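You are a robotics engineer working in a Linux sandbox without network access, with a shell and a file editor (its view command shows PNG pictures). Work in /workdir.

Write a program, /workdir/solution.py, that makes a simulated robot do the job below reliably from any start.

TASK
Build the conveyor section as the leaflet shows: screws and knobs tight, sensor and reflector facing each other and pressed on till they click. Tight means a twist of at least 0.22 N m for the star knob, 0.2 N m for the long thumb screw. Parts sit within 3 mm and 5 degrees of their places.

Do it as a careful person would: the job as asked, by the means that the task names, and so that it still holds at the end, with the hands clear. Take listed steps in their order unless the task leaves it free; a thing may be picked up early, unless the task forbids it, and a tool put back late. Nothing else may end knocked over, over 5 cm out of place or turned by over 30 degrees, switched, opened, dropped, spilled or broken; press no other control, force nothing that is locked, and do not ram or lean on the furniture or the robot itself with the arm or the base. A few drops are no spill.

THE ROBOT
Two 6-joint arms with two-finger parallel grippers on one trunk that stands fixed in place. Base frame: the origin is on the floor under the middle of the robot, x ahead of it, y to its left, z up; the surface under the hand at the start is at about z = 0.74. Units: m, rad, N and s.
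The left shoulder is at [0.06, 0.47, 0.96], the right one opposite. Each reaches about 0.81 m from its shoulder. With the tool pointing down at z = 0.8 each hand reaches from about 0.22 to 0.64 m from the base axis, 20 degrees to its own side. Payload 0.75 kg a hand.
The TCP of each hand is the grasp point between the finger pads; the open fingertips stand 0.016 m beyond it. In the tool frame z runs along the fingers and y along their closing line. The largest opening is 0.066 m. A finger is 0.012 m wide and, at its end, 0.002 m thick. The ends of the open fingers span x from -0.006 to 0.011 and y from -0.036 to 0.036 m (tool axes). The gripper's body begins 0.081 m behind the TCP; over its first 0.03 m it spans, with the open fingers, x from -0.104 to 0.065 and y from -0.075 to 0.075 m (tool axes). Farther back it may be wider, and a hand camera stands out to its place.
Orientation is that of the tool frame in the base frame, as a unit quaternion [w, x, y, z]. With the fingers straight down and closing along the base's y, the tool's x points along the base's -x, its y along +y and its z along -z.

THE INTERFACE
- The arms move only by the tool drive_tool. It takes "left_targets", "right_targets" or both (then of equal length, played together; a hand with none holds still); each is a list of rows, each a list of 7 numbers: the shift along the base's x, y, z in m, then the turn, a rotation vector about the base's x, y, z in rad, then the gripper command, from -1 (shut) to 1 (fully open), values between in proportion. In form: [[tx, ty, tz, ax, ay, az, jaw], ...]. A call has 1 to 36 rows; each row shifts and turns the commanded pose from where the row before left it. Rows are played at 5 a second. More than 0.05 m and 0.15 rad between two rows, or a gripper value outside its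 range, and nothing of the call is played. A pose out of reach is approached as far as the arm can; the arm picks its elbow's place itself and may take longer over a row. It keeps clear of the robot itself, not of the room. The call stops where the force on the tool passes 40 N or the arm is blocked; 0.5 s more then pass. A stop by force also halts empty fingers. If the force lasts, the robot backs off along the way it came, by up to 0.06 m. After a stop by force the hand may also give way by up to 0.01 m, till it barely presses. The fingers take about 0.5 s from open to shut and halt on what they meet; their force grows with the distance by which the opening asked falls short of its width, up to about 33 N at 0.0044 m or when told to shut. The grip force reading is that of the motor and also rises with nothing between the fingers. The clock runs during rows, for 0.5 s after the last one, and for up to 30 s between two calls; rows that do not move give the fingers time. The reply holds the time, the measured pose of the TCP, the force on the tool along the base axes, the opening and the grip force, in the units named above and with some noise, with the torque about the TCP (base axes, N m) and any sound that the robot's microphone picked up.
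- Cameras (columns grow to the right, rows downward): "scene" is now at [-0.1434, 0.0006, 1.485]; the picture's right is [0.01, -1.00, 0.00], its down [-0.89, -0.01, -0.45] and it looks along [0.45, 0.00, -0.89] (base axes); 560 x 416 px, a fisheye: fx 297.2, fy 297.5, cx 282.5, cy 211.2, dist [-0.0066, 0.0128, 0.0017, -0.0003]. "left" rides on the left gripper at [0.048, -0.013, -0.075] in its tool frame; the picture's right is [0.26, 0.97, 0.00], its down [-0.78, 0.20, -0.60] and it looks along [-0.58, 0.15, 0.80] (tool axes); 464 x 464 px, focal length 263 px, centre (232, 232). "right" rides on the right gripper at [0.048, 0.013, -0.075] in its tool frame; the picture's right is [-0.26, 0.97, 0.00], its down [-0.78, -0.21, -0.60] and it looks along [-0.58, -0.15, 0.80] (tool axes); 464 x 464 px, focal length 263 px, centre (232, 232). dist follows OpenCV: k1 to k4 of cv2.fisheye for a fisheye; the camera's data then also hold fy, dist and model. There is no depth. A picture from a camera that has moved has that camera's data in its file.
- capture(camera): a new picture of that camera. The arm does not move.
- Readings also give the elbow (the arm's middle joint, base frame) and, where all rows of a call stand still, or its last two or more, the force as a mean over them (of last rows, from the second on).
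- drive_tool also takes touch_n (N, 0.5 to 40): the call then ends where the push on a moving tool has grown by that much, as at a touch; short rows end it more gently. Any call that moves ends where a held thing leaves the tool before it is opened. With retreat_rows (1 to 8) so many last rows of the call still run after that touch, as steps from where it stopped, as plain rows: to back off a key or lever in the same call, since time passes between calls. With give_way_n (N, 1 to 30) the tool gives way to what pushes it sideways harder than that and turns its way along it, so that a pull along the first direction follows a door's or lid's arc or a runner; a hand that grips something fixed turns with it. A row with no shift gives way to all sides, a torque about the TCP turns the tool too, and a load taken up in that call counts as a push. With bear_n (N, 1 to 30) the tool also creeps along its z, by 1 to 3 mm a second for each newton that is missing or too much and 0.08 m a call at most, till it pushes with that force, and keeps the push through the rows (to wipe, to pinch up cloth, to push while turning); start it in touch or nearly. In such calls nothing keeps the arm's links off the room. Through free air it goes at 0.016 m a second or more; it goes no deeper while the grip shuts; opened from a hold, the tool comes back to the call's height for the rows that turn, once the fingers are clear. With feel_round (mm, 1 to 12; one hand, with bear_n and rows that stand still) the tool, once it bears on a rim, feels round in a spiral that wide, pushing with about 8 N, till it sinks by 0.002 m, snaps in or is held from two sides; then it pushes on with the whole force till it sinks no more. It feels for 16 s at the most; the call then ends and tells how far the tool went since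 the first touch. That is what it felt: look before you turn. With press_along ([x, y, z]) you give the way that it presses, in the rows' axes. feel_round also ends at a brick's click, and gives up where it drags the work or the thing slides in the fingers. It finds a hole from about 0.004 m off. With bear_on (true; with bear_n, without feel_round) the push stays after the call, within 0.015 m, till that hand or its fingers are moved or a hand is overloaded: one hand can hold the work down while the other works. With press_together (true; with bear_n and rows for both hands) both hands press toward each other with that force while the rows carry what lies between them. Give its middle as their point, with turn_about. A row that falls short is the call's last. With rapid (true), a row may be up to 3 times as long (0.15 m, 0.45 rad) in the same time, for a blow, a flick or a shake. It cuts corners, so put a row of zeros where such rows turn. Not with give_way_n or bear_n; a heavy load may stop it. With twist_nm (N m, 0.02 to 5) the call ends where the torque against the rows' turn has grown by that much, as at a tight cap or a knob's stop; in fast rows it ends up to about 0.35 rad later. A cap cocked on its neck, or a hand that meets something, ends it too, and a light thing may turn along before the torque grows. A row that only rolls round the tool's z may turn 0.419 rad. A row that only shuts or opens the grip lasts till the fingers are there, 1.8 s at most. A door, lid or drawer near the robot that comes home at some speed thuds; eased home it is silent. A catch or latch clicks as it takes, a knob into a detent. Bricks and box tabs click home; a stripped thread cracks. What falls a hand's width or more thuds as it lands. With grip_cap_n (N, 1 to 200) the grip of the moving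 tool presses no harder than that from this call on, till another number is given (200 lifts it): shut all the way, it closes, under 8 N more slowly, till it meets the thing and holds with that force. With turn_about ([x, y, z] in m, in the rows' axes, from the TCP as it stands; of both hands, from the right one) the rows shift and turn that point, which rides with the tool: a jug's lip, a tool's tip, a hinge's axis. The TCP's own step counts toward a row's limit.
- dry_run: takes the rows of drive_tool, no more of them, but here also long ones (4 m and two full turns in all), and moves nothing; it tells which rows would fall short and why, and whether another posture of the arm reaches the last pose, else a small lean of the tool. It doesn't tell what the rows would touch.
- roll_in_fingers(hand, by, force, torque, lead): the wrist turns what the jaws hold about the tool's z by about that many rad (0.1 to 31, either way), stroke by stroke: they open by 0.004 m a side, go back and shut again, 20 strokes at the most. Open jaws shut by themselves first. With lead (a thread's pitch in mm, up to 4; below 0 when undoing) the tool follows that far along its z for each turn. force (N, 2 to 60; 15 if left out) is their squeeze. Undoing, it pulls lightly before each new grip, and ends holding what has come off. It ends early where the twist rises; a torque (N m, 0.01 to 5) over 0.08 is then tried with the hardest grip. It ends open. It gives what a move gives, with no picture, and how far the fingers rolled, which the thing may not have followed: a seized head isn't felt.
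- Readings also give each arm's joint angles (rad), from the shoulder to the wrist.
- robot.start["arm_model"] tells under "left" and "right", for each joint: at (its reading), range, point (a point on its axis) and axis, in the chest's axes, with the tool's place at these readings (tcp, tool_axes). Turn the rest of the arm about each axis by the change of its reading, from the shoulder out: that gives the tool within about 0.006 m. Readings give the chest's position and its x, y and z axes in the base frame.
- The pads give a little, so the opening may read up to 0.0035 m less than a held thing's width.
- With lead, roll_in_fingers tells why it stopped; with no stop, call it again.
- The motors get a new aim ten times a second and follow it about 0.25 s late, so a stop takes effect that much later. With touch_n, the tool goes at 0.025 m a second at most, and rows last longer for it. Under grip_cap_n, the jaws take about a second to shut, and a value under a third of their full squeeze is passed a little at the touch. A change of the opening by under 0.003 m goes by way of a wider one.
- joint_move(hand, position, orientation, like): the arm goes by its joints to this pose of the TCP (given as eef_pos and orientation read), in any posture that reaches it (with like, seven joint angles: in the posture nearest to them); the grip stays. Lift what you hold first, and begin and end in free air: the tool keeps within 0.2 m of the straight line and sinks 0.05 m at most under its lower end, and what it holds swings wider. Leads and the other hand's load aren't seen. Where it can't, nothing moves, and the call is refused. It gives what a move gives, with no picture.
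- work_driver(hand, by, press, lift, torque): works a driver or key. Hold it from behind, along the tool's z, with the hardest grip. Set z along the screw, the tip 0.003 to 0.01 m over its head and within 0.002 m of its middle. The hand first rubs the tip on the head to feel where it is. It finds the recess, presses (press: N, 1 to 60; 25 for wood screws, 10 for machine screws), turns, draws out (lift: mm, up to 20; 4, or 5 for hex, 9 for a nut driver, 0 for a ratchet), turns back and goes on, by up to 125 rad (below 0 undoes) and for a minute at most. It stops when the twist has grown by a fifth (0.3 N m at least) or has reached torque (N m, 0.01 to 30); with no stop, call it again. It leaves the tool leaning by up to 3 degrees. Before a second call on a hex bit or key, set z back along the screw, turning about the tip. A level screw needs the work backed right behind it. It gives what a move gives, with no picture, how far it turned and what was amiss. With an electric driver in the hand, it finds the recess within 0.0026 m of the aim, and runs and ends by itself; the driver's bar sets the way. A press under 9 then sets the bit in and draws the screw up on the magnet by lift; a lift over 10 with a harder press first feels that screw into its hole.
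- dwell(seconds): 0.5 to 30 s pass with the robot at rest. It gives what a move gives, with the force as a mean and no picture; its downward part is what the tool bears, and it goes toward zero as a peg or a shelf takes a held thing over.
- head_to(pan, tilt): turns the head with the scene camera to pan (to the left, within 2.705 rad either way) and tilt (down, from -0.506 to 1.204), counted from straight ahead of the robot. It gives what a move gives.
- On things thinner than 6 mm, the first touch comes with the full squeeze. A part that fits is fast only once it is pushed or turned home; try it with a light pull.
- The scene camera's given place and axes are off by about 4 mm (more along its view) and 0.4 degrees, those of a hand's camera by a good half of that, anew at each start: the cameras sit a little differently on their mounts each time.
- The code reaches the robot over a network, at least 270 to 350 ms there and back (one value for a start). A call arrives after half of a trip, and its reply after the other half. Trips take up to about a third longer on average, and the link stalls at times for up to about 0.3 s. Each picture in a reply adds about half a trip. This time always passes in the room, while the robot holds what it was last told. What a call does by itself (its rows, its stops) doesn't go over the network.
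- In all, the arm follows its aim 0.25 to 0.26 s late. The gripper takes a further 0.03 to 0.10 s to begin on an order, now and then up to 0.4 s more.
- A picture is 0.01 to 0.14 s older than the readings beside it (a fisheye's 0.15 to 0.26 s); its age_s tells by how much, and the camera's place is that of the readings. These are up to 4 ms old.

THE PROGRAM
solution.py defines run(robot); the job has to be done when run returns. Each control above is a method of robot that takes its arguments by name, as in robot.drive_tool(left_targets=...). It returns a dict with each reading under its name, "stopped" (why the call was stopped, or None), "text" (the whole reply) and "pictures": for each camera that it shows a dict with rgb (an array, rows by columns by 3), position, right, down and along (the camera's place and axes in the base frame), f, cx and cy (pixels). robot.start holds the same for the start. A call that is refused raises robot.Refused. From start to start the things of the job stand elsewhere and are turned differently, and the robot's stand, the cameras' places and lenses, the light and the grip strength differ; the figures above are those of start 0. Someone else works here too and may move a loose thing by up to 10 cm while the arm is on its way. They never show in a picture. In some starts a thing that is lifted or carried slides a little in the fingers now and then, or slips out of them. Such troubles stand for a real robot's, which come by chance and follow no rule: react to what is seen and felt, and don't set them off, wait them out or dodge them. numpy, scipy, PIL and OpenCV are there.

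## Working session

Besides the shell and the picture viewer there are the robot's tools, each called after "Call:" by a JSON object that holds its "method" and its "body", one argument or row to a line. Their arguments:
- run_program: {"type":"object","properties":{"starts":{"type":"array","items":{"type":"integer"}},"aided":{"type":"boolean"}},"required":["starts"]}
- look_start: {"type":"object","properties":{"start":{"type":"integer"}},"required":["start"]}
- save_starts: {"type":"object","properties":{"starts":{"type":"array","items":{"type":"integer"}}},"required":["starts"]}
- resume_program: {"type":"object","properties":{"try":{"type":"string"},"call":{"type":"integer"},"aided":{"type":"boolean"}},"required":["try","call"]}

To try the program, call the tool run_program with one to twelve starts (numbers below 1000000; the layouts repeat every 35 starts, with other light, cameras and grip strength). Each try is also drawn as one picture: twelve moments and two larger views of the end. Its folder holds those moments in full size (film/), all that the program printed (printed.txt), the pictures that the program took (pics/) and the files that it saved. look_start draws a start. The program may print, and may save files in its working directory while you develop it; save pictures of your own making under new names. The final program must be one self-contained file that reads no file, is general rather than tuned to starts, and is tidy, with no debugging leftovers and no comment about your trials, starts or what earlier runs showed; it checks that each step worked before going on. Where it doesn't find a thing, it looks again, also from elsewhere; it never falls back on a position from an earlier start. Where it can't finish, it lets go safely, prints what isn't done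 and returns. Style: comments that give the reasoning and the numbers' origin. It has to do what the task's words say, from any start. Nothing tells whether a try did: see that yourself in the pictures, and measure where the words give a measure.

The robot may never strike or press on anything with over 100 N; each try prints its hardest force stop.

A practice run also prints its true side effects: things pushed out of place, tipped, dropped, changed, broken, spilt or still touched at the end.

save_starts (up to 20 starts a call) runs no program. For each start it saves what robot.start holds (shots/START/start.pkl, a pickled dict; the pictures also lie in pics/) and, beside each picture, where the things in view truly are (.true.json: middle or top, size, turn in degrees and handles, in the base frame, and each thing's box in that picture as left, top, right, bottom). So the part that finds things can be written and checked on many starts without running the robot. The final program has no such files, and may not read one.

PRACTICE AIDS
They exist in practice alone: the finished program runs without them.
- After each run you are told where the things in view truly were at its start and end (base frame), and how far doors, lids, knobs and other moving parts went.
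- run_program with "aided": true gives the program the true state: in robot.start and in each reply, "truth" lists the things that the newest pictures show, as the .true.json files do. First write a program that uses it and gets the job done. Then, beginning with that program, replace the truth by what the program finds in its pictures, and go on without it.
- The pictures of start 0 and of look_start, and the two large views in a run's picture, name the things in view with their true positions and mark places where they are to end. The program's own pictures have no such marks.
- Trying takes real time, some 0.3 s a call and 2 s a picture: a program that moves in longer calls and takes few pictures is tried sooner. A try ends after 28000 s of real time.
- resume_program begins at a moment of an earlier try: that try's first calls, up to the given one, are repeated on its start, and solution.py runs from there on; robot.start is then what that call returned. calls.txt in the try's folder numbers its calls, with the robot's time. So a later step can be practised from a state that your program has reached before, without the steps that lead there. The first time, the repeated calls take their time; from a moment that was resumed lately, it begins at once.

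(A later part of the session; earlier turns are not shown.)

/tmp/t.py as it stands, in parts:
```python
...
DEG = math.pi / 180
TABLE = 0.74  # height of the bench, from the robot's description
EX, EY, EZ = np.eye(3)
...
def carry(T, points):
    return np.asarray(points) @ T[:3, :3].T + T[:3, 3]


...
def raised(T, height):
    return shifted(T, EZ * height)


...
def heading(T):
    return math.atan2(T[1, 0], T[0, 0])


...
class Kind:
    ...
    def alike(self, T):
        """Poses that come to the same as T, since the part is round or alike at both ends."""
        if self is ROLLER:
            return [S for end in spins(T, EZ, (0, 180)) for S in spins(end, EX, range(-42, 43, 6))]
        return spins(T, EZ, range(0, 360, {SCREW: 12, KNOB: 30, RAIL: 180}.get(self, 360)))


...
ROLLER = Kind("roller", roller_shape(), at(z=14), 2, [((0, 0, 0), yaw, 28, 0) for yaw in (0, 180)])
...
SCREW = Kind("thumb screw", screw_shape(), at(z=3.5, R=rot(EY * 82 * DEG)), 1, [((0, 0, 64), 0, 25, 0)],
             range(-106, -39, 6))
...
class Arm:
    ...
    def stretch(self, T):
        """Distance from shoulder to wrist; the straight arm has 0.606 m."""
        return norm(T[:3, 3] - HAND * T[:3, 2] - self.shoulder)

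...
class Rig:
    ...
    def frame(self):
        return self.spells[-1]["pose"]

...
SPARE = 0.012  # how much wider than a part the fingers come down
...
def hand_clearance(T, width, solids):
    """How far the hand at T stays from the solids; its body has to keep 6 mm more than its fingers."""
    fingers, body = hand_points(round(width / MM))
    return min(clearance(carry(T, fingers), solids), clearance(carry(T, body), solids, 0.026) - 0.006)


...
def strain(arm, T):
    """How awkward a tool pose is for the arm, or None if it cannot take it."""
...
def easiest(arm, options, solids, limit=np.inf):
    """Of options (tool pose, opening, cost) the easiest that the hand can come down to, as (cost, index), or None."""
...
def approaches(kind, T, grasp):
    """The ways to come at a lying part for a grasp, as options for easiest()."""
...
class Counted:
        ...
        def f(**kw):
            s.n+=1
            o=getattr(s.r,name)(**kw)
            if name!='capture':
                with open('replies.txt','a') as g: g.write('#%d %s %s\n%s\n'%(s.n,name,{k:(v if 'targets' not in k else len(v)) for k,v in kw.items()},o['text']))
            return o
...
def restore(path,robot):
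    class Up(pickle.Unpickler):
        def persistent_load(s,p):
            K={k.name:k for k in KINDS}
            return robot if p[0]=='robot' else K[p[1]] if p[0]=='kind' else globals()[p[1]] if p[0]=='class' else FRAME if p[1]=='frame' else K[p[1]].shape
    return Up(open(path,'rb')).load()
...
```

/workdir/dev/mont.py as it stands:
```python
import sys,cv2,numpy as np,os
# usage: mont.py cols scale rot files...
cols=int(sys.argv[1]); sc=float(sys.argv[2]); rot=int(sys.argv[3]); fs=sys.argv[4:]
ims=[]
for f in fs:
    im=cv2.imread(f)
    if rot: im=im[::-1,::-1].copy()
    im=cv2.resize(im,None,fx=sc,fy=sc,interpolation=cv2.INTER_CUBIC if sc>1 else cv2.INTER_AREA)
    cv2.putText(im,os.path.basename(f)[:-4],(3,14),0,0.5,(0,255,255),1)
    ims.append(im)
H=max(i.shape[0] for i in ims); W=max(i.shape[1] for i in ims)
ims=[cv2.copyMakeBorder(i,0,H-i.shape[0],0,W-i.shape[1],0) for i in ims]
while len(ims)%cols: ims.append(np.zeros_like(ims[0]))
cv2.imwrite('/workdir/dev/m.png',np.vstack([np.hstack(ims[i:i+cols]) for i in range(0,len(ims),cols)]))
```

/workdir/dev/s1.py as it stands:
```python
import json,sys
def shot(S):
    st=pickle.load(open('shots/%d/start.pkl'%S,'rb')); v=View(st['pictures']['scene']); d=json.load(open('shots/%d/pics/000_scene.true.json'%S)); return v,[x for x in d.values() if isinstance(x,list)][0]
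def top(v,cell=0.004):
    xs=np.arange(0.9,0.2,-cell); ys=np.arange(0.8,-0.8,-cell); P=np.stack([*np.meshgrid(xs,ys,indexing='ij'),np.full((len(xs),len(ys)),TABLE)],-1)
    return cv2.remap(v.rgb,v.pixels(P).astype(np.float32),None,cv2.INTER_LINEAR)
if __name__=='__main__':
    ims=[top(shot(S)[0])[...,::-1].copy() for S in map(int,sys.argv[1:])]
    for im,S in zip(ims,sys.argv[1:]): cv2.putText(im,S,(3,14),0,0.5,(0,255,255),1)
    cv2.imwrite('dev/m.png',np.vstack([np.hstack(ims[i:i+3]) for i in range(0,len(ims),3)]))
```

```bash
cd /workdir; cat /tmp/mon.log | cut -c1-90; grep -v "^   merit\|^guess\|slid?" runs/027_start9/log.txt | cut -c1-150 | sed -n '/fitting the end stop/,$p' | head -130
```

```text
01:14:01 0.08 354 0.5/16M 0.2/13M 0.2/0M 0.1/0M 0.0/0M 0.0/0M 
01:15:01 0.03 323 0.5/16M 0.2/13M 0.2/0M 0.0/0M 0.0/0M 0.0/0M 
01:16:01 0.92 586 34.0/141M 33.3/116M 31.4/116M 0.5/16M 0.2/16M 0.2/0M 
01:17:01 0.97 738 24.5/179M 24.3/180M 22.8/181M 0.5/16M 0.2/16M 0.2/0M 
01:18:02 1.66 713 30.4/186M 30.2/184M 29.3/140M 0.5/16M 0.2/16M 0.2/0M 
01:19:02 0.99 695 27.1/142M 25.6/190M 25.5/154M 0.5/16M 0.2/16M 0.2/0M 
01:20:02 0.48 688 23.2/156M 22.5/190M 21.4/154M 0.5/16M 0.2/16M 0.2/14M 
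01:21:02 0.53 698 23.1/158M 20.4/190M 20.4/159M 0.5/16M 0.2/16M 0.2/14M 
01:22:02 0.36 581 19.0/190M 18.3/159M 0.5/16M 0.2/14M 0.2/15M 0.2/15M 
01:23:02 0.20 580 17.2/190M 16.7/159M 0.5/16M 0.2/14M 0.2/15M 0.2/15M 
01:24:02 0.22 582 15.8/161M 15.8/190M 0.5/16M 0.2/14M 0.2/15M 0.2/15M 
01:25:02 0.12 472 14.9/190M 0.5/16M 0.2/15M 0.2/14M 0.2/0M 0.0/0M 
== checkpoint 115 fitting the end stop t=282
 292.3 p33 end stop right score 0.80 n 264 [ 0.2  0.3 -0.  -0.1 -0.1 -0.1]
plan end stop right 0.32 0 24
 295.8 p34 end stop right score 0.76 n 162 [ 0.2  0.1 -0.1 -0.2 -0.2 -0. ]
  grip 11.2 of 12.0 [ 0.3  1.   3.1  0.5 -0.6  0.1]
 307.2 p35 held end stop right score 0.71 n 115 [-0.7 -0.6  0.  -0.1  0.3 -0. ]
 312.9 p36 held end stop right score 0.79 n 119 [ 0.9 -0.3  0.  -0.3 -0.1 -0.1]
 312.9 p37 frame right score 0.61 n 43 [0.3 0.6 0.1 0.1 0.  0. ]
  align [ 3.1  1.5 -6.1  0.1 -0.4 -0.2] lean 1
 316.1 p38 held end stop right score 0.70 n 118 [ 0.6 -0.3 -0.  -0.2 -0.1 -0.1]
 316.1 p39 frame right score 0.63 n 55 [0.2 0.1 0.1 0.1 0.  0. ]
  align [-0.   1.2 -4.8  0.2  0.   0.1] lean 1
   peck 0 [0. 0.] [-0.1 -0.2  0.   0.2 -0.1  0. ]
 327.2 p40 frame right score 0.73 n 210 [ 0.3 -0.   0.2  0.1 -0.   0. ]
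 327.2 p41 seated end stop right score 0.70 n 166 [ 2.1  1.5 -1.  -0.3  0.3 -0.1]
  stop off 2.6
TROUBLE fitting the end stop the end stop came to lie 2.6 mm off its holes
== checkpoint 147 fitting the end stop t=335
 339.9 p42 end stop right score 0.81 n 233 [ 0.3  0.1 -0.2 -0.1 -0.   0.2]
plan end stop right 0.14 0 24
 343.9 p43 end stop right score 0.72 n 183 [-0.1 -0.3 -0.  -0.5  0.  -0.2]
  grip 11.2 of 12.0 [-0.4  0.1  0.6  0.   0.1  0. ]
 354.3 p44 held end stop right score 0.69 n 134 [-1.7 -0.3 -0.6 -0.7 -0.5  0.1]
 356.2 p45 held end stop right score 0.69 n 134 [-0.  -0.1 -0.1 -0.2 -0.1 -0. ]
 356.2 p46 frame right score 0.97 n 15 [ 0.  -0.2  0.   0.  -0.   0. ]
  align [ 0.3  1.1 -7.1  0.4 -0.1  0.2] lean 1
 359.5 p47 held end stop right score 0.69 n 134 [ 0.  -0.1 -0.  -0.2 -0.1 -0. ]
 359.5 p48 frame right score 0.97 n 16 [ 0.  -0.3  0.   0.  -0.   0. ]
  align [ 1.1  1.5 -1.7  0.2 -0.1 -0. ] lean 1
   peck 0 [0. 0.] [ 0.2  1.1 -1.4  0.4 -0.1 -0. ]
   peck 1 [0. 0.] [ 0.1  0.3 -1.9  0.2 -0.  -0. ]
 372.5 p49 frame right score 0.83 n 88 [-0.4 -0.4 -0.2 -0.1 -0.  -0. ]
 372.5 p50 seated end stop right score 0.73 n 187 [ 2.6  0.2 -0.9 -1.1 -0.2 -0.2]
  stop off 2.6
TROUBLE fitting the end stop the end stop came to lie 2.6 mm off its holes
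== checkpoint 178 fitting the end stop t=380
 382.9 p51 end stop right score 0.81 n 233 [ 0.3  1.2 -0.2 -0.1 -0.   0.1]
plan end stop right 0.14 0 24
 386.8 p52 end stop right score 0.75 n 177 [-0.3 -0.7  0.1 -0.5  0.  -0.2]
  grip 11.3 of 12.0 [ 0.9  0.1 -0.3 -0.1 -0.1 -0.1]
 397.4 p53 held end stop right score 0.70 n 130 [-1.8  0.1  0.2 -0.4  0.2 -0.2]
 399.5 p54 held end stop right score 0.71 n 130 [-1.8  0.1  0.2 -0.4  0.2 -0.2]
 399.5 p55 frame right score 0.95 n 16 [ 0.1  0.2  0.  -0.  -0.   0. ]
  align [-0.1 -0.6 -7.1  0.4 -0.   0. ] lean 0
 402.9 p56 held end stop right score 0.71 n 130 [-1.8  0.1  0.2 -0.4  0.2 -0.2]
 402.9 p57 frame right score 0.94 n 15 [ 0.1  0.2  0.  -0.1 -0.   0. ]
  align [ 0.5  0.5 -5.8 -0.   0.1 -0. ] lean 0
   peck 0 [0. 0.] [ 0.2  0.5 -0.5  0.5 -0.4 -0.2]
 413.7 p58 frame right score 0.82 n 84 [-0.1  0.1 -0.2 -0.1  0.  -0. ]
 413.7 p59 seated end stop right score 0.78 n 180 [ 1.8 -0.  -0.8 -0.9 -0.4 -0. ]
  stop off 1.8
TROUBLE fitting the end stop the end stop came to lie 1.8 mm off its holes
== checkpoint 208 fitting the end stop t=421
 423.9 p60 end stop right score 0.81 n 234 [ 0.2  0.8 -0.1 -0.1  0.   0.1]
plan end stop right 0.12 0 24
 428.1 p61 end stop right score 0.77 n 182 [-0.3 -0.4 -0.2 -0.4  0.  -0.2]
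  grip 11.3 of 12.0 [-0.2 -1.1 -0.7 -0.   0.  -0. ]
 435.4 p62 held end stop right score 0.65 n 134 [-1.4  0.1 -0.1 -0.1  0.  -0.1]
 437.4 p63 held end stop right score 0.67 n 134 [-1.4  0.1 -0.1 -0.1  0.  -0.1]
 437.4 p64 frame right score 0.95 n 14 [ 0. -0.  0. -0. -0.  0.]
  align [  0.3  -0.8 -12.5   0.1  -0.1   0.4] lean 0
 440.6 p65 held end stop right score 0.67 n 134 [-1.4  0.1 -0.  -0.1  0.  -0.1]
 440.6 p66 frame right score 0.91 n 15 [ 0.1 -0.   0.  -0.  -0.   0. ]
  align [ 0.3  0.2 -7.6 -0.   0.1 -0.2] lean 0
   peck 0 [0. 0.] [-0.  -0.5 -1.2 -0.   0.  -0.2]
 451.9 p67 frame right score 0.81 n 65 [-0.3 -0.3 -0.2 -0.1  0.1  0. ]
 451.9 p68 seated end stop right score 0.78 n 196 [ 1.2 -0.5 -0.8 -0.8 -0.8 -0.1]
  stop off 1.3
== checkpoint 230 fitting the far thumb screw t=452
 455.9 p69 thumb screw right score 0.72 n 154 [-0.  -0.5  0.1 -0.8 -0.4  0.1]
plan thumb screw right 3.93 -58 37
 461.6 p70 thumb screw right score 0.67 n 149 [-0.1 -0.5  0.4  0.3  0.1 -0.3]
  grip 24.3 of 25.0 [-0.1 -0.3 -0.3 -0.1  0.1 -0.1]
 469.6 p71 held thumb screw right score 0.80 n 109 [-1.2  0.4  0.7  0.4 -0.1  0.7]
 477.4 p72 held thumb screw right score 0.78 n 109 [ 1.4  0.2 -1.3 -1.  -1.8  0.6]
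 477.4 p73 frame right score 0.73 n 419 [ 2.3  0.4  0.4  0.1 -0.1 -0.3]
  align [ -0.5   1.8 -11.    1.6   1.3  -0.7] lean 60
 480.8 p74 held thumb screw right score 0.77 n 109 [ 0.1 -0.  -0.   0.  -0.   0. ]
 480.8 p75 frame right score 0.71 n 419 [ 0.4  0.   0.2 -0.1  0.  -0.1]
  align [-1.3  1.9 -9.8  0.3  0.1  0.1] lean 60
   peck 0 [0. 0.] [ 0.1 -0.2  0.6 -0.1  0.1 -0.1]
  down [-0.2 -0.3 -0.9 -0.   0.2 -0.1] [-5.1 -4.6  4.8]
 492.6 p76 frame right score 0.64 n 511 [ 0.8 -0.   0.3 -0.1 -0.  -0.1]
 492.6 p77 seated thumb screw right score 0.64 n 133 [-0.9  1.5 -0.6  0.2 -0.   0. ]
== checkpoint 254 fitting the near thumb screw t=493
 497.9 p78 thumb screw right score 0.61 n 146 [-0.7  1.7  0.1  0.5 -0.1  0.2]
TROUBLE fitting the near thumb screw no place was found to put the thumb screw down
== checkpoint 260 fitting the near thumb screw t=506
 511.9 p79 thumb screw right score 0.59 n 147 [-0.1 -0.   0.   0.2 -0.   0.1]
TROUBLE fitting the near thumb screw no place was found to put the thumb screw down
== checkpoint 266 fitting the near thumb screw t=520
 526.0 p80 thumb screw right score 0.62 n 147 [ 0.3  0.2  0.1  0.1 -0.  -0.1]
TROUBLE fitting the near thumb screw no place was found to put the thumb screw down
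== checkpoint 272 fitting the near thumb screw t=534
 540.4 p81 thumb screw right score 0.61 n 147 [-0.3  0.  -0.1 -0.2  0.  -0. ]
TROUBLE fitting the near thumb screw no place was found to put the thumb screw down
```

```bash
cd /workdir; cat > dev/p1.py <<'EOF'
class R0:
    Refused=KeyError; start={}
job=restore('/workdir/runs/027_start4/'+sorted([f for f in os.listdir('/workdir/runs/027_start4') if f.startswith('ck')],key=lambda s:int(s[2:-4]))[-1],None)
place=[p for p in job.places if p.kind is SCREW][0]; goal=job.rig.frame@place.seat
for thing in [t for t in job.things if t.kind is SCREW]:
    print(thing.centre, heading(thing.T)/DEG)
    solids=job.solids(thing); arm=job.arms[1]
    for g in SCREW.grasps:
        op=approaches(SCREW,thing.T,g); og=[(G@g.tool,g.width+SPARE,0) for G in SCREW.alike(goal)]
        def st(o):
            ok=[(T,w) for T,w,_ in o if strain(arm,T) is not None and strain(arm,raised(T,.035)) is not None]
            return len(ok), '%.1f'%(1000*max([hand_clearance(T,w,solids) for T,w in ok],default=-1))
        print(g.lean,st(op),easiest(arm,op,solids),st(og),easiest(arm,og,solids))
EOF
cat src/p*.py dev/dbg.py dev/p1.py > /tmp/t.py; python3 /tmp/t.py; python3 dev/mont.py 3 0.5 0 runs/027_start9/v/{038,039,041,050,072,077}.jpg
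```

```text
[ 0.53 -0.29  0.75] -62.41149456805716
-106 (8, '4.0') (np.float64(0.8984702614280882), 6) (0, '-1000.0') None
-100 (9, '4.3') (np.float64(0.6016689555257773), 6) (0, '-1000.0') None
-94 (8, '4.7') (np.float64(0.3504339915906333), 6) (2, '15.3') (np.float64(7.8557162237793445), 16)
-88 (8, '5.1') (np.float64(0.16932363713323528), 6) (3, '14.8') (np.float64(6.920123221950733), 16)
-82 (8, '5.6') (np.float64(0.11957704366565843), 6) (5, '15.7') (np.float64(6.001002902086085), 17)
-76 (10, '5.1') (np.float64(0.1354036634776763), 6) (7, '15.6') (np.float64(5.186987503112701), 17)
-70 (10, '4.7') (np.float64(0.27417598483754163), 6) (7, '15.6') (np.float64(4.431463602557401), 17)
-64 (9, '4.4') (np.float64(0.4852453844340521), 6) (9, '15.8') (np.float64(3.718512011750158), 18)
-58 (9, '4.1') (np.float64(0.7435768983727216), 6) (10, '16.1') (np.float64(3.0896591667656716), 18)
-52 (9, '3.9') (np.float64(1.0482979570338768), 6) (13, '16.4') (np.float64(2.5157172732760453), 7)
-46 (8, '3.8') (np.float64(1.3987401087489388), 6) (13, '16.9') (np.float64(1.9353749377632405), 10)
-40 (7, '1.3') None (15, '17.5') (np.float64(1.3769473557860696), 12)
[ 0.36 -0.27  0.75] 13.708938223845704
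-106 (9, '0.0') None (0, '-1000.0') None
-100 (11, '0.0') None (0, '-1000.0') None
-94 (13, '0.0') None (2, '15.3') (np.float64(7.8557162237793445), 16)
-88 (13, '0.2') None (3, '14.8') (np.float64(6.920123221950733), 16)
-82 (13, '0.4') None (5, '15.7') (np.float64(6.001002902086085), 17)
-76 (13, '0.1') None (7, '15.6') (np.float64(5.186987503112701), 17)
-70 (13, '0.0') None (7, '15.6') (np.float64(4.431463602557401), 17)
-64 (13, '0.2') None (9, '15.8') (np.float64(3.718512011750158), 18)
-58 (13, '0.4') None (10, '16.1') (np.float64(3.0896591667656716), 18)
-52 (13, '0.7') None (13, '16.4') (np.float64(2.5157172732760453), 7)
-46 (13, '0.7') None (13, '16.9') (np.float64(1.9353749377632405), 10)
-40 (11, '-6.0') None (15, '17.5') (np.float64(1.3769473557860696), 12)
```

View /workdir/dev/m.png

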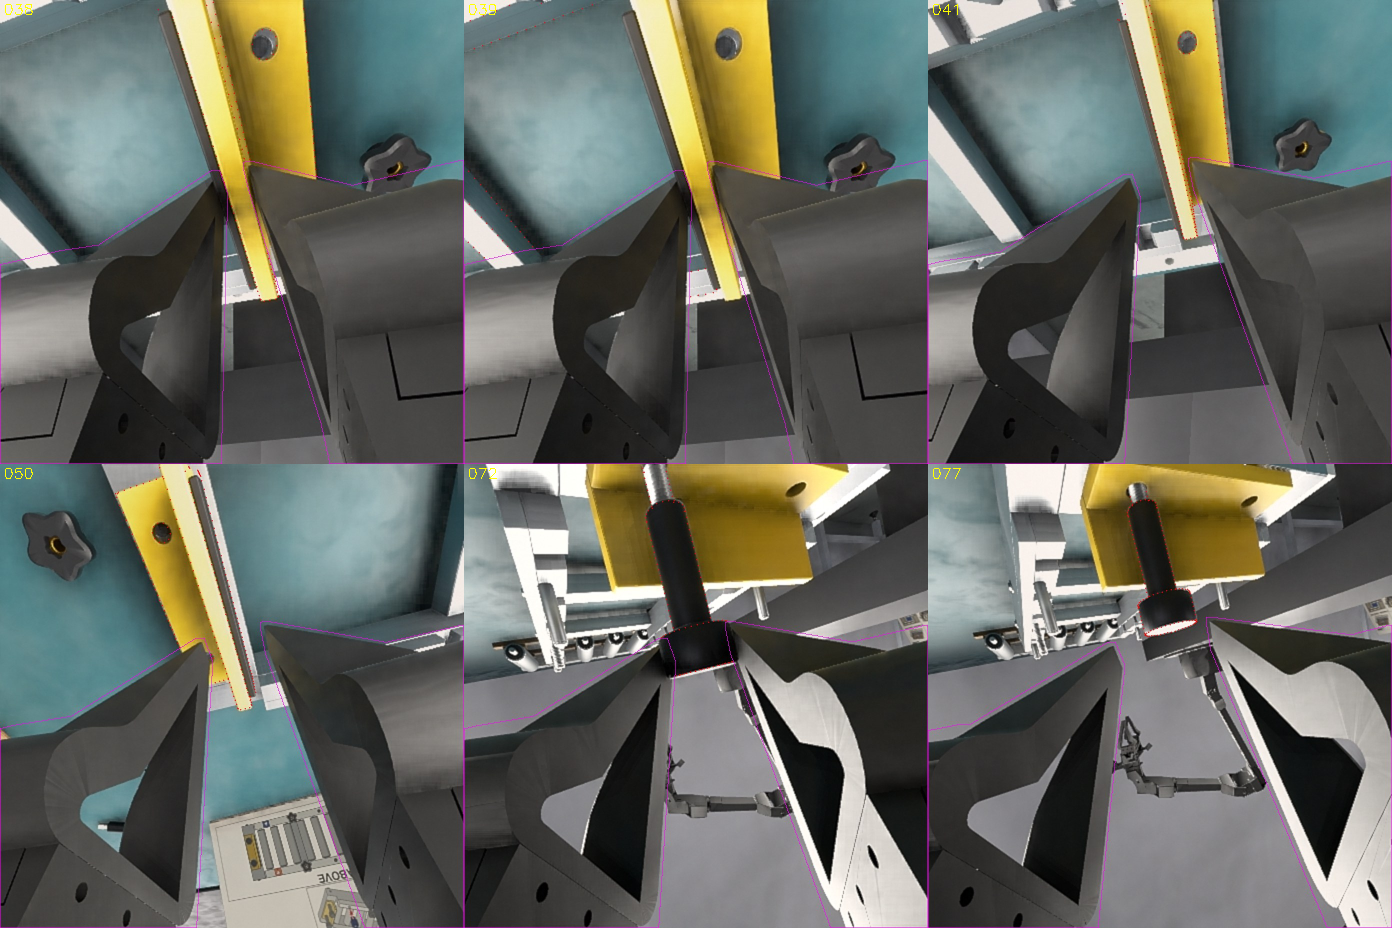

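```bash
cd /workdir; cat > dev/p1.py <<'EOF'
def lastck(run): return '/workdir/runs/%s/'%run+sorted([f for f in os.listdir('/workdir/runs/'+run) if f.startswith('ck')],key=lambda s:int(s[2:-4]))[-1]
for run in ('027_start4','027_start9'):
  job=restore(lastck(run),None)
  for t in job.things:
    if t.kind is not ROLLER: print('  ',t.name,np.round(t.centre*1000),'%.0f'%(heading(t.T)/DEG))
  for thing in [t for t in job.things if t.kind is SCREW and t.seat is None]:
    print(thing.centre, carry(thing.T,(0,0,0.064))-TABLE*EZ, thing.T[:3,2])
    arm=job.arms[1]
    for g in SCREW.grasps[4::3]:
        T,w,_=approaches(SCREW,thing.T,g)[6]
        print(g.lean,strain(arm,T),strain(arm,raised(T,.035)),arm.stretch(T),'table %.1f'%(1000*hand_clearance(T,w,[])),[(t.name,round(1000*hand_clearance(raised(T,0.00),w,[(t.shape,t.T)]),1)) for t in job.things if t is not thing and hand_clearance(T,w,[(t.shape,t.T)])<hand_clearance(T,w,[])])
EOF
cat src/p*.py dev/dbg.py dev/p1.py > /tmp/t.py; python3 /tmp/t.py; grep -v "^   merit\|^guess\|slid?" runs/027_start3/log.txt | cut -c1-150 | sed -n '/bringing the frame/,/fitting the end stop/p' | head -70; python3 -c "
import json;print(json.load(open('/workdir/start0/pics/000_scene.true.json'))) " 2>&1 | cut -c1-900
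```

```text
   leaflet [733.   9. 872.] 5
   guide rail [272. 136. 751.] 89
   guide rail [441. 540. 751.] 170
   end stop [423. -59. 804.] -90
   thumb screw [ 531. -293.  748.] -62
   wooden block [ 404. -310.  750.] -0
   reflector [ 361. -399.  760.] 92
   star knob [ 365. -155.  752.] 34
   thumb screw [ 362. -268.  747.] 14
   light sensor [ 307. -215.  760.] -8
   star knob [ 326. -481.  753.] 49
[ 0.53 -0.29  0.75] [ 0.54 -0.32  0.01] [ 0.46 -0.88  0.14]
-82 0.11952969972885481 0.11957704366565843 0.5017799929355978 table 5.6 []
-64 0.35428737158594925 0.35771343395975075 0.5176812417547845 table 4.4 []
-46 1.1601781402105347 1.1641782448412723 0.5394281166621359 table 3.8 []
[ 0.36 -0.27  0.75] [ 0.39 -0.26  0.01] [0.96 0.23 0.12]
-82 0.006980772730998054 0.007020099400137015 0.3901649591212207 table 4.4 [('wooden block', np.float64(0.0))]
-64 0.3041468622963736 0.304382704954684 0.4518200929570428 table 3.2 [('wooden block', np.float64(0.0))]
-46 1.1521540828575616 1.1523894756293396 0.5089262982808468 table 2.7 [('thumb screw', np.float64(-0.6)), ('wooden block', np.float64(0.0))]
   leaflet [779.  69. 872.] 7
   guide rail [290. 101. 751.] 88
   guide rail [416. 504. 751.] 180
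   end stop [415. -45. 804.] -91
   star knob [ 589. -146.  753.] 44
   star knob [ 371. -116.  753.] 59
   light sensor [ 451. -388.  760.] -141
   thumb screw [ 690. -260.  749.] 80
   thumb screw [451. -52. 818.] 125
   reflector [ 614. -380.  760.] -104
[ 0.69 -0.26  0.75] [ 0.69 -0.23  0.01] [0.18 0.97 0.16]
-82 None None 0.6681746838147739 table 7.8 [('leaflet', np.float64(-3.9))]
-64 None None 0.7043268251883118 table 6.8 [('leaflet', np.float64(-6.0))]
-46 None None 0.7412194741202865 table 6.2 [('leaflet', np.float64(-6.0))]
== checkpoint 47 bringing the frame near t=153
pull 6.2 left [ 0.08 -0.08  0.05] [0.51 0.14] to [0.41 0.07] -91 (np.float64(2.0), np.float64(-0.012241330712542742)) ['guide rail']
 169.2 p18 guide rail left score 0.95 n 273 [ 0.3 -0.7  0.5 -0.1 -0.  -0. ]
shift guide rail [0.34 0.57 0.74] 70 left 0.07 1
 184.1 p19 guide rail left score 0.93 n 186 [-0.5 -0.1  0.5 -0.1 -0.1 -0. ]
  grip 21.8 of 22.0 [ 1.7 -2.5  1.6 -0.4 -0.2  0.1]
 191.9 p20 held guide rail left score 0.84 n 161 [ 0.1 -0.6 -0.3  0.4 -0.1  0.2]
 202.4 p21 held guide rail left score 0.83 n 160 [ 0.4  0.4  0.  -0.4  0.3  0.2]
  set down [-0.2  0.7 -1.2 -0.   0.2  0. ]
 220.1 p22 frame left score 0.66 n 198 [ 0.7 -1.4  0.4 -0.   0.1  0. ]
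  pulled stopped in row 10 (left hand): the arm was blocked; the commanded pose is now the measured one [93.9 68.7 -1.5  0.5 -0.4  0.3] [-1.2  0.5 -0.
 237.2 p23 frame left score 0.68 n 778 [ 0.4  0.9 -0.2 -0.1  0.   0.1]
  frame [0.5  0.14] -91.2 (np.float64(3.121542097709366), np.float64(0.07164626293128107))
pull 4.6 left [ 0.08 -0.08  0.05] [0.5  0.14] to [0.41 0.08] -92 (np.float64(2.0), np.float64(-0.011958134032786116)) []
 252.8 p24 frame left score 0.66 n 202 [-0.4 -0.8  0.1 -0.1  0.   0. ]
  pulled stopped in row 10 (left hand): the arm was blocked; the commanded pose is now the measured one [81.8 56.4 -0.9  0.4 -0.7  0.7] [ 0.4 -1.5 -1.
 270.1 p25 frame left score 0.69 n 733 [ 0.7  0.9 -0.1 -0.1  0.2 -0.5]
  frame [0.49 0.14] -91.7 (np.float64(3.0), np.float64(0.06329404461147292))
pull 4.6 left [ 0.08 -0.08  0.05] [0.49 0.14] to [0.41 0.09] -93 (np.float64(2.0), np.float64(-0.013911710178434511)) []
 285.8 p26 frame left score 0.69 n 204 [-0.1 -0.7  0.  -0.1  0.1  0. ]
  pulled stopped in row 12 (left hand): the arm was blocked; the commanded pose is now the measured one [70.3 44.2 -0.3  0.3 -0.7  1.2] [ 2.2 -3.6  0.
 301.2 p27 frame left score 0.69 n 735 [ 0.3  0.6 -0.1 -0.1  0.2 -0.3]
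  frame [0.48 0.13] -92.2 (np.float64(3.0), np.float64(0.053098850642566586))
pull 4.4 left [ 0.08 -0.08  0.05] [0.48 0.13] to [0.41 0.08] -92 (np.float64(2.0), np.float64(-0.013336143787454624)) []
 317.0 p28 frame left score 0.69 n 204 [ 0.1 -0.4 -0.  -0.1  0.1  0. ]
  pulled stopped in row 10 (left hand): the arm was blocked; the commanded pose is now the measured one [69.2 48.1 -0.9  0.5 -0.6  0.8] [ 0.7 -1.8 -1.
 332.9 p29 frame left score 0.69 n 738 [ 0.2 -0.2 -0.1 -0.1  0.2 -0. ]
  frame [0.48 0.13] -92.2 (np.float64(3.0), np.float64(0.052606241722450986))
pull 4.4 left [ 0.08 -0.08  0.05] [0.48 0.13] to [0.41 0.08] -92 (np.float64(2.0), np.float64(-0.013639970438167559)) []
 348.6 p30 frame left score 0.63 n 203 [-0.1 -0.6  0.1 -0.1  0.1  0. ]
  pulled stopped in row 11 (left hand): the arm was blocked; the commanded pose is now the measured one [69.7 48.1  0.   0.4 -0.7  0.7] [ 0.3 -1.8 -1.
 364.6 p31 frame left score 0.69 n 741 [-0.1 -0.3 -0.1 -0.1  0.1 -0. ]
  frame [0.48 0.13] -92.2 (np.float64(3.0), np.float64(0.05222394662787111))
TROUBLE bringing the frame near the frame could not be brought within reach
 373.9 p32 frame left score 0.70 n 736 [ 0.   0.1 -0.  -0.   0.2 -0. ]
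== checkpoint 157 bringing the frame near t=374
pull 4.4 left [ 0.08 -0.08  0.05] [0.48 0.13] to [0.41 0.08] -92 (np.float64(2.0), np.float64(-0.013742864173222347)) []
 388.9 p33 frame left score 0.64 n 204 [-0.3 -0.3 -0.1 -0.   0.1  0. ]
  pulled stopped in row 12 (left hand): the arm was blocked; the commanded pose is now the measured one [60.1 43.8 -2.2  0.9 -0.3  0.4] [ 3.1 -6.5  2.
 405.2 p34 frame left score 0.68 n 774 [-0.1 -0.9 -0.1 -0.   0.1  0. ]
  frame [0.47 0.13] -92.2 (np.float64(3.0), np.float64(0.04168253752087081))
pull 4.2 right [ 0.08 -0.08  0.05] [0.47 0.13] to [0.41 0.08] -91 (np.float64(2.0), np.float64(-0.013209849500706694)) []
 422.0 p35 frame right score 0.64 n 449 [-1.5  1.4  0.9  0.5  0.2  0. ]
  pulled None [ 3.9 -9.1 -4.1 -0.6  0.  -0.5] [20.8 16.6  4. ]
 441.8 p36 frame right score 0.62 n 271 [ 2.7 16.5 -0.1  0.2  0.  -1.1]
  frame [0.42 0.09] -92.3 (np.float64(2.0), np.float64(-0.010691602757912144))
== checkpoint 188 fitting the end stop t=442
Traceback (most recent call last):
  File "<string>", line 2, in <module>
    import json;print(json.load(open('/workdir/start0/pics/000_scene.true.json')))
                                ~~~~^^^^^^^^^^^^^^^^^^^^^^^^^^^^^^^^^^^^^^^^^^^^
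FileNotFoundError: [Errno 2] No such file or directory: '/workdir/start0/pics/000_scene.true.json'
```

```bash
cd /workdir; grep -B5 TROUBLE /tmp/o1.log | grep "layout\|TROUBLE" | cut -c1-70; python3 dev/mont.py 1 1.0 0 /tmp/lay01.png /tmp/lay08.png /tmp/lay33.png /tmp/lay17.png
```

```text
--- layout 1 (np.float64(5.038427461466272), np.float64(0.106704581079
TROUBLE no place was found to put the guide rail down
--- layout 8 (np.float64(4.116009020510378), np.float64(0.093196267762
TROUBLE no place was found to put the guide rail down
--- layout 17 (np.float64(5.272438370496536), np.float64(0.09090696840
TROUBLE there is no room to bring the frame within reach
--- layout 33 (np.float64(4.752648050958469), np.float64(0.08613845870
TROUBLE no place was found to put the guide rail down
```

View /workdir/dev/m.png

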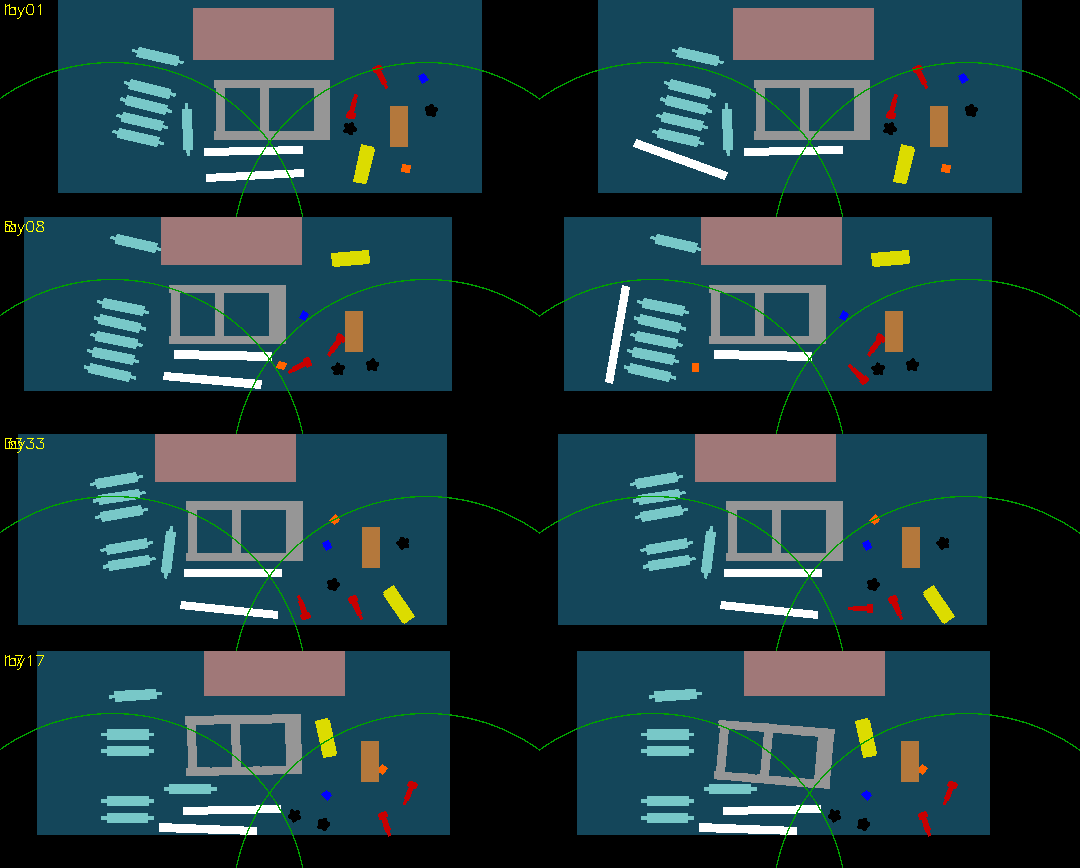

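```bash
cd /workdir; sed -n '/p9 frame/,/checkpoint/p' runs/027_start9/log.txt | cut -c1-100 | grep -i -A4 "block" | head -50; python3 dev/mont.py 3 0.5 0 runs/027_start9/v/{012,013,018}.jpg
```

```text
guess wooden block [ 0.45 -0.31] 0.26
 121.0 p13 stock right score 0.00 n 0 None
   merit 1.12 roller [ 0.46 -0.3 ] score 0.32
   merit 5.25 light sensor [ 0.45 -0.39] score 0.69
   merit 2.15 thumb screw [ 0.69 -0.26] score 0.53
--
guess wooden block [ 0.41 -0.31] 0.18
 127.6 p14 stock right score 0.00 n 0 None
   merit 1.21 roller [ 0.46 -0.3 ] score 0.35
   merit 2.70 thumb screw [ 0.34 -0.25] score 0.70
   merit 0.00 reflector [ 0.62 -0.38] score 0.66
--
guess wooden block [ 0.45 -0.31] 0.26
 161.4 p17 stock right score 0.00 n 0 None
   merit 0.25 wooden block [ 0.46 -0.31] score 0.53
guess wooden block [ 0.41 -0.31] 0.21
 163.9 p18 stock right score 0.00 n 0 None
   merit 0.00 wooden block [ 0.46 -0.31] score 0.53
guess wooden block [ 0.42 -0.28] 0.16
 166.3 p19 stock right score 0.00 n 0 None
guess wooden block [ 0.41 -0.34] 0.17
 168.8 p20 stock right score 0.00 n 0 None
guess wooden block [ 0.39 -0.28] 0.16
 171.1 p21 stock right score 0.00 n 0 None
   merit 0.29 wooden block [ 0.46 -0.31] score 0.51
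guess wooden block [ 0.45 -0.31] 0.26
 186.1 p22 stock right score 0.00 n 0 None
   merit 0.63 wooden block [ 0.46 -0.31] score 0.58
guess wooden block [ 0.41 -0.31] 0.21
 188.6 p23 stock right score 0.00 n 0 None
   merit 0.70 wooden block [ 0.46 -0.31] score 0.63
guess wooden block [ 0.42 -0.28] 0.16
 191.0 p24 stock right score 0.00 n 0 None
   merit 0.84 wooden block [ 0.46 -0.31] score 0.56
guess wooden block [ 0.41 -0.34] 0.17
 193.5 p25 stock right score 0.00 n 0 None
   merit 0.52 wooden block [ 0.46 -0.31] score 0.63
guess wooden block [ 0.43 -0.33] 0.18
 195.9 p26 stock right score 0.00 n 0 None
   merit 0.46 wooden block [ 0.46 -0.31] score 0.60
== checkpoint 73 bringing the frame near t=196
```

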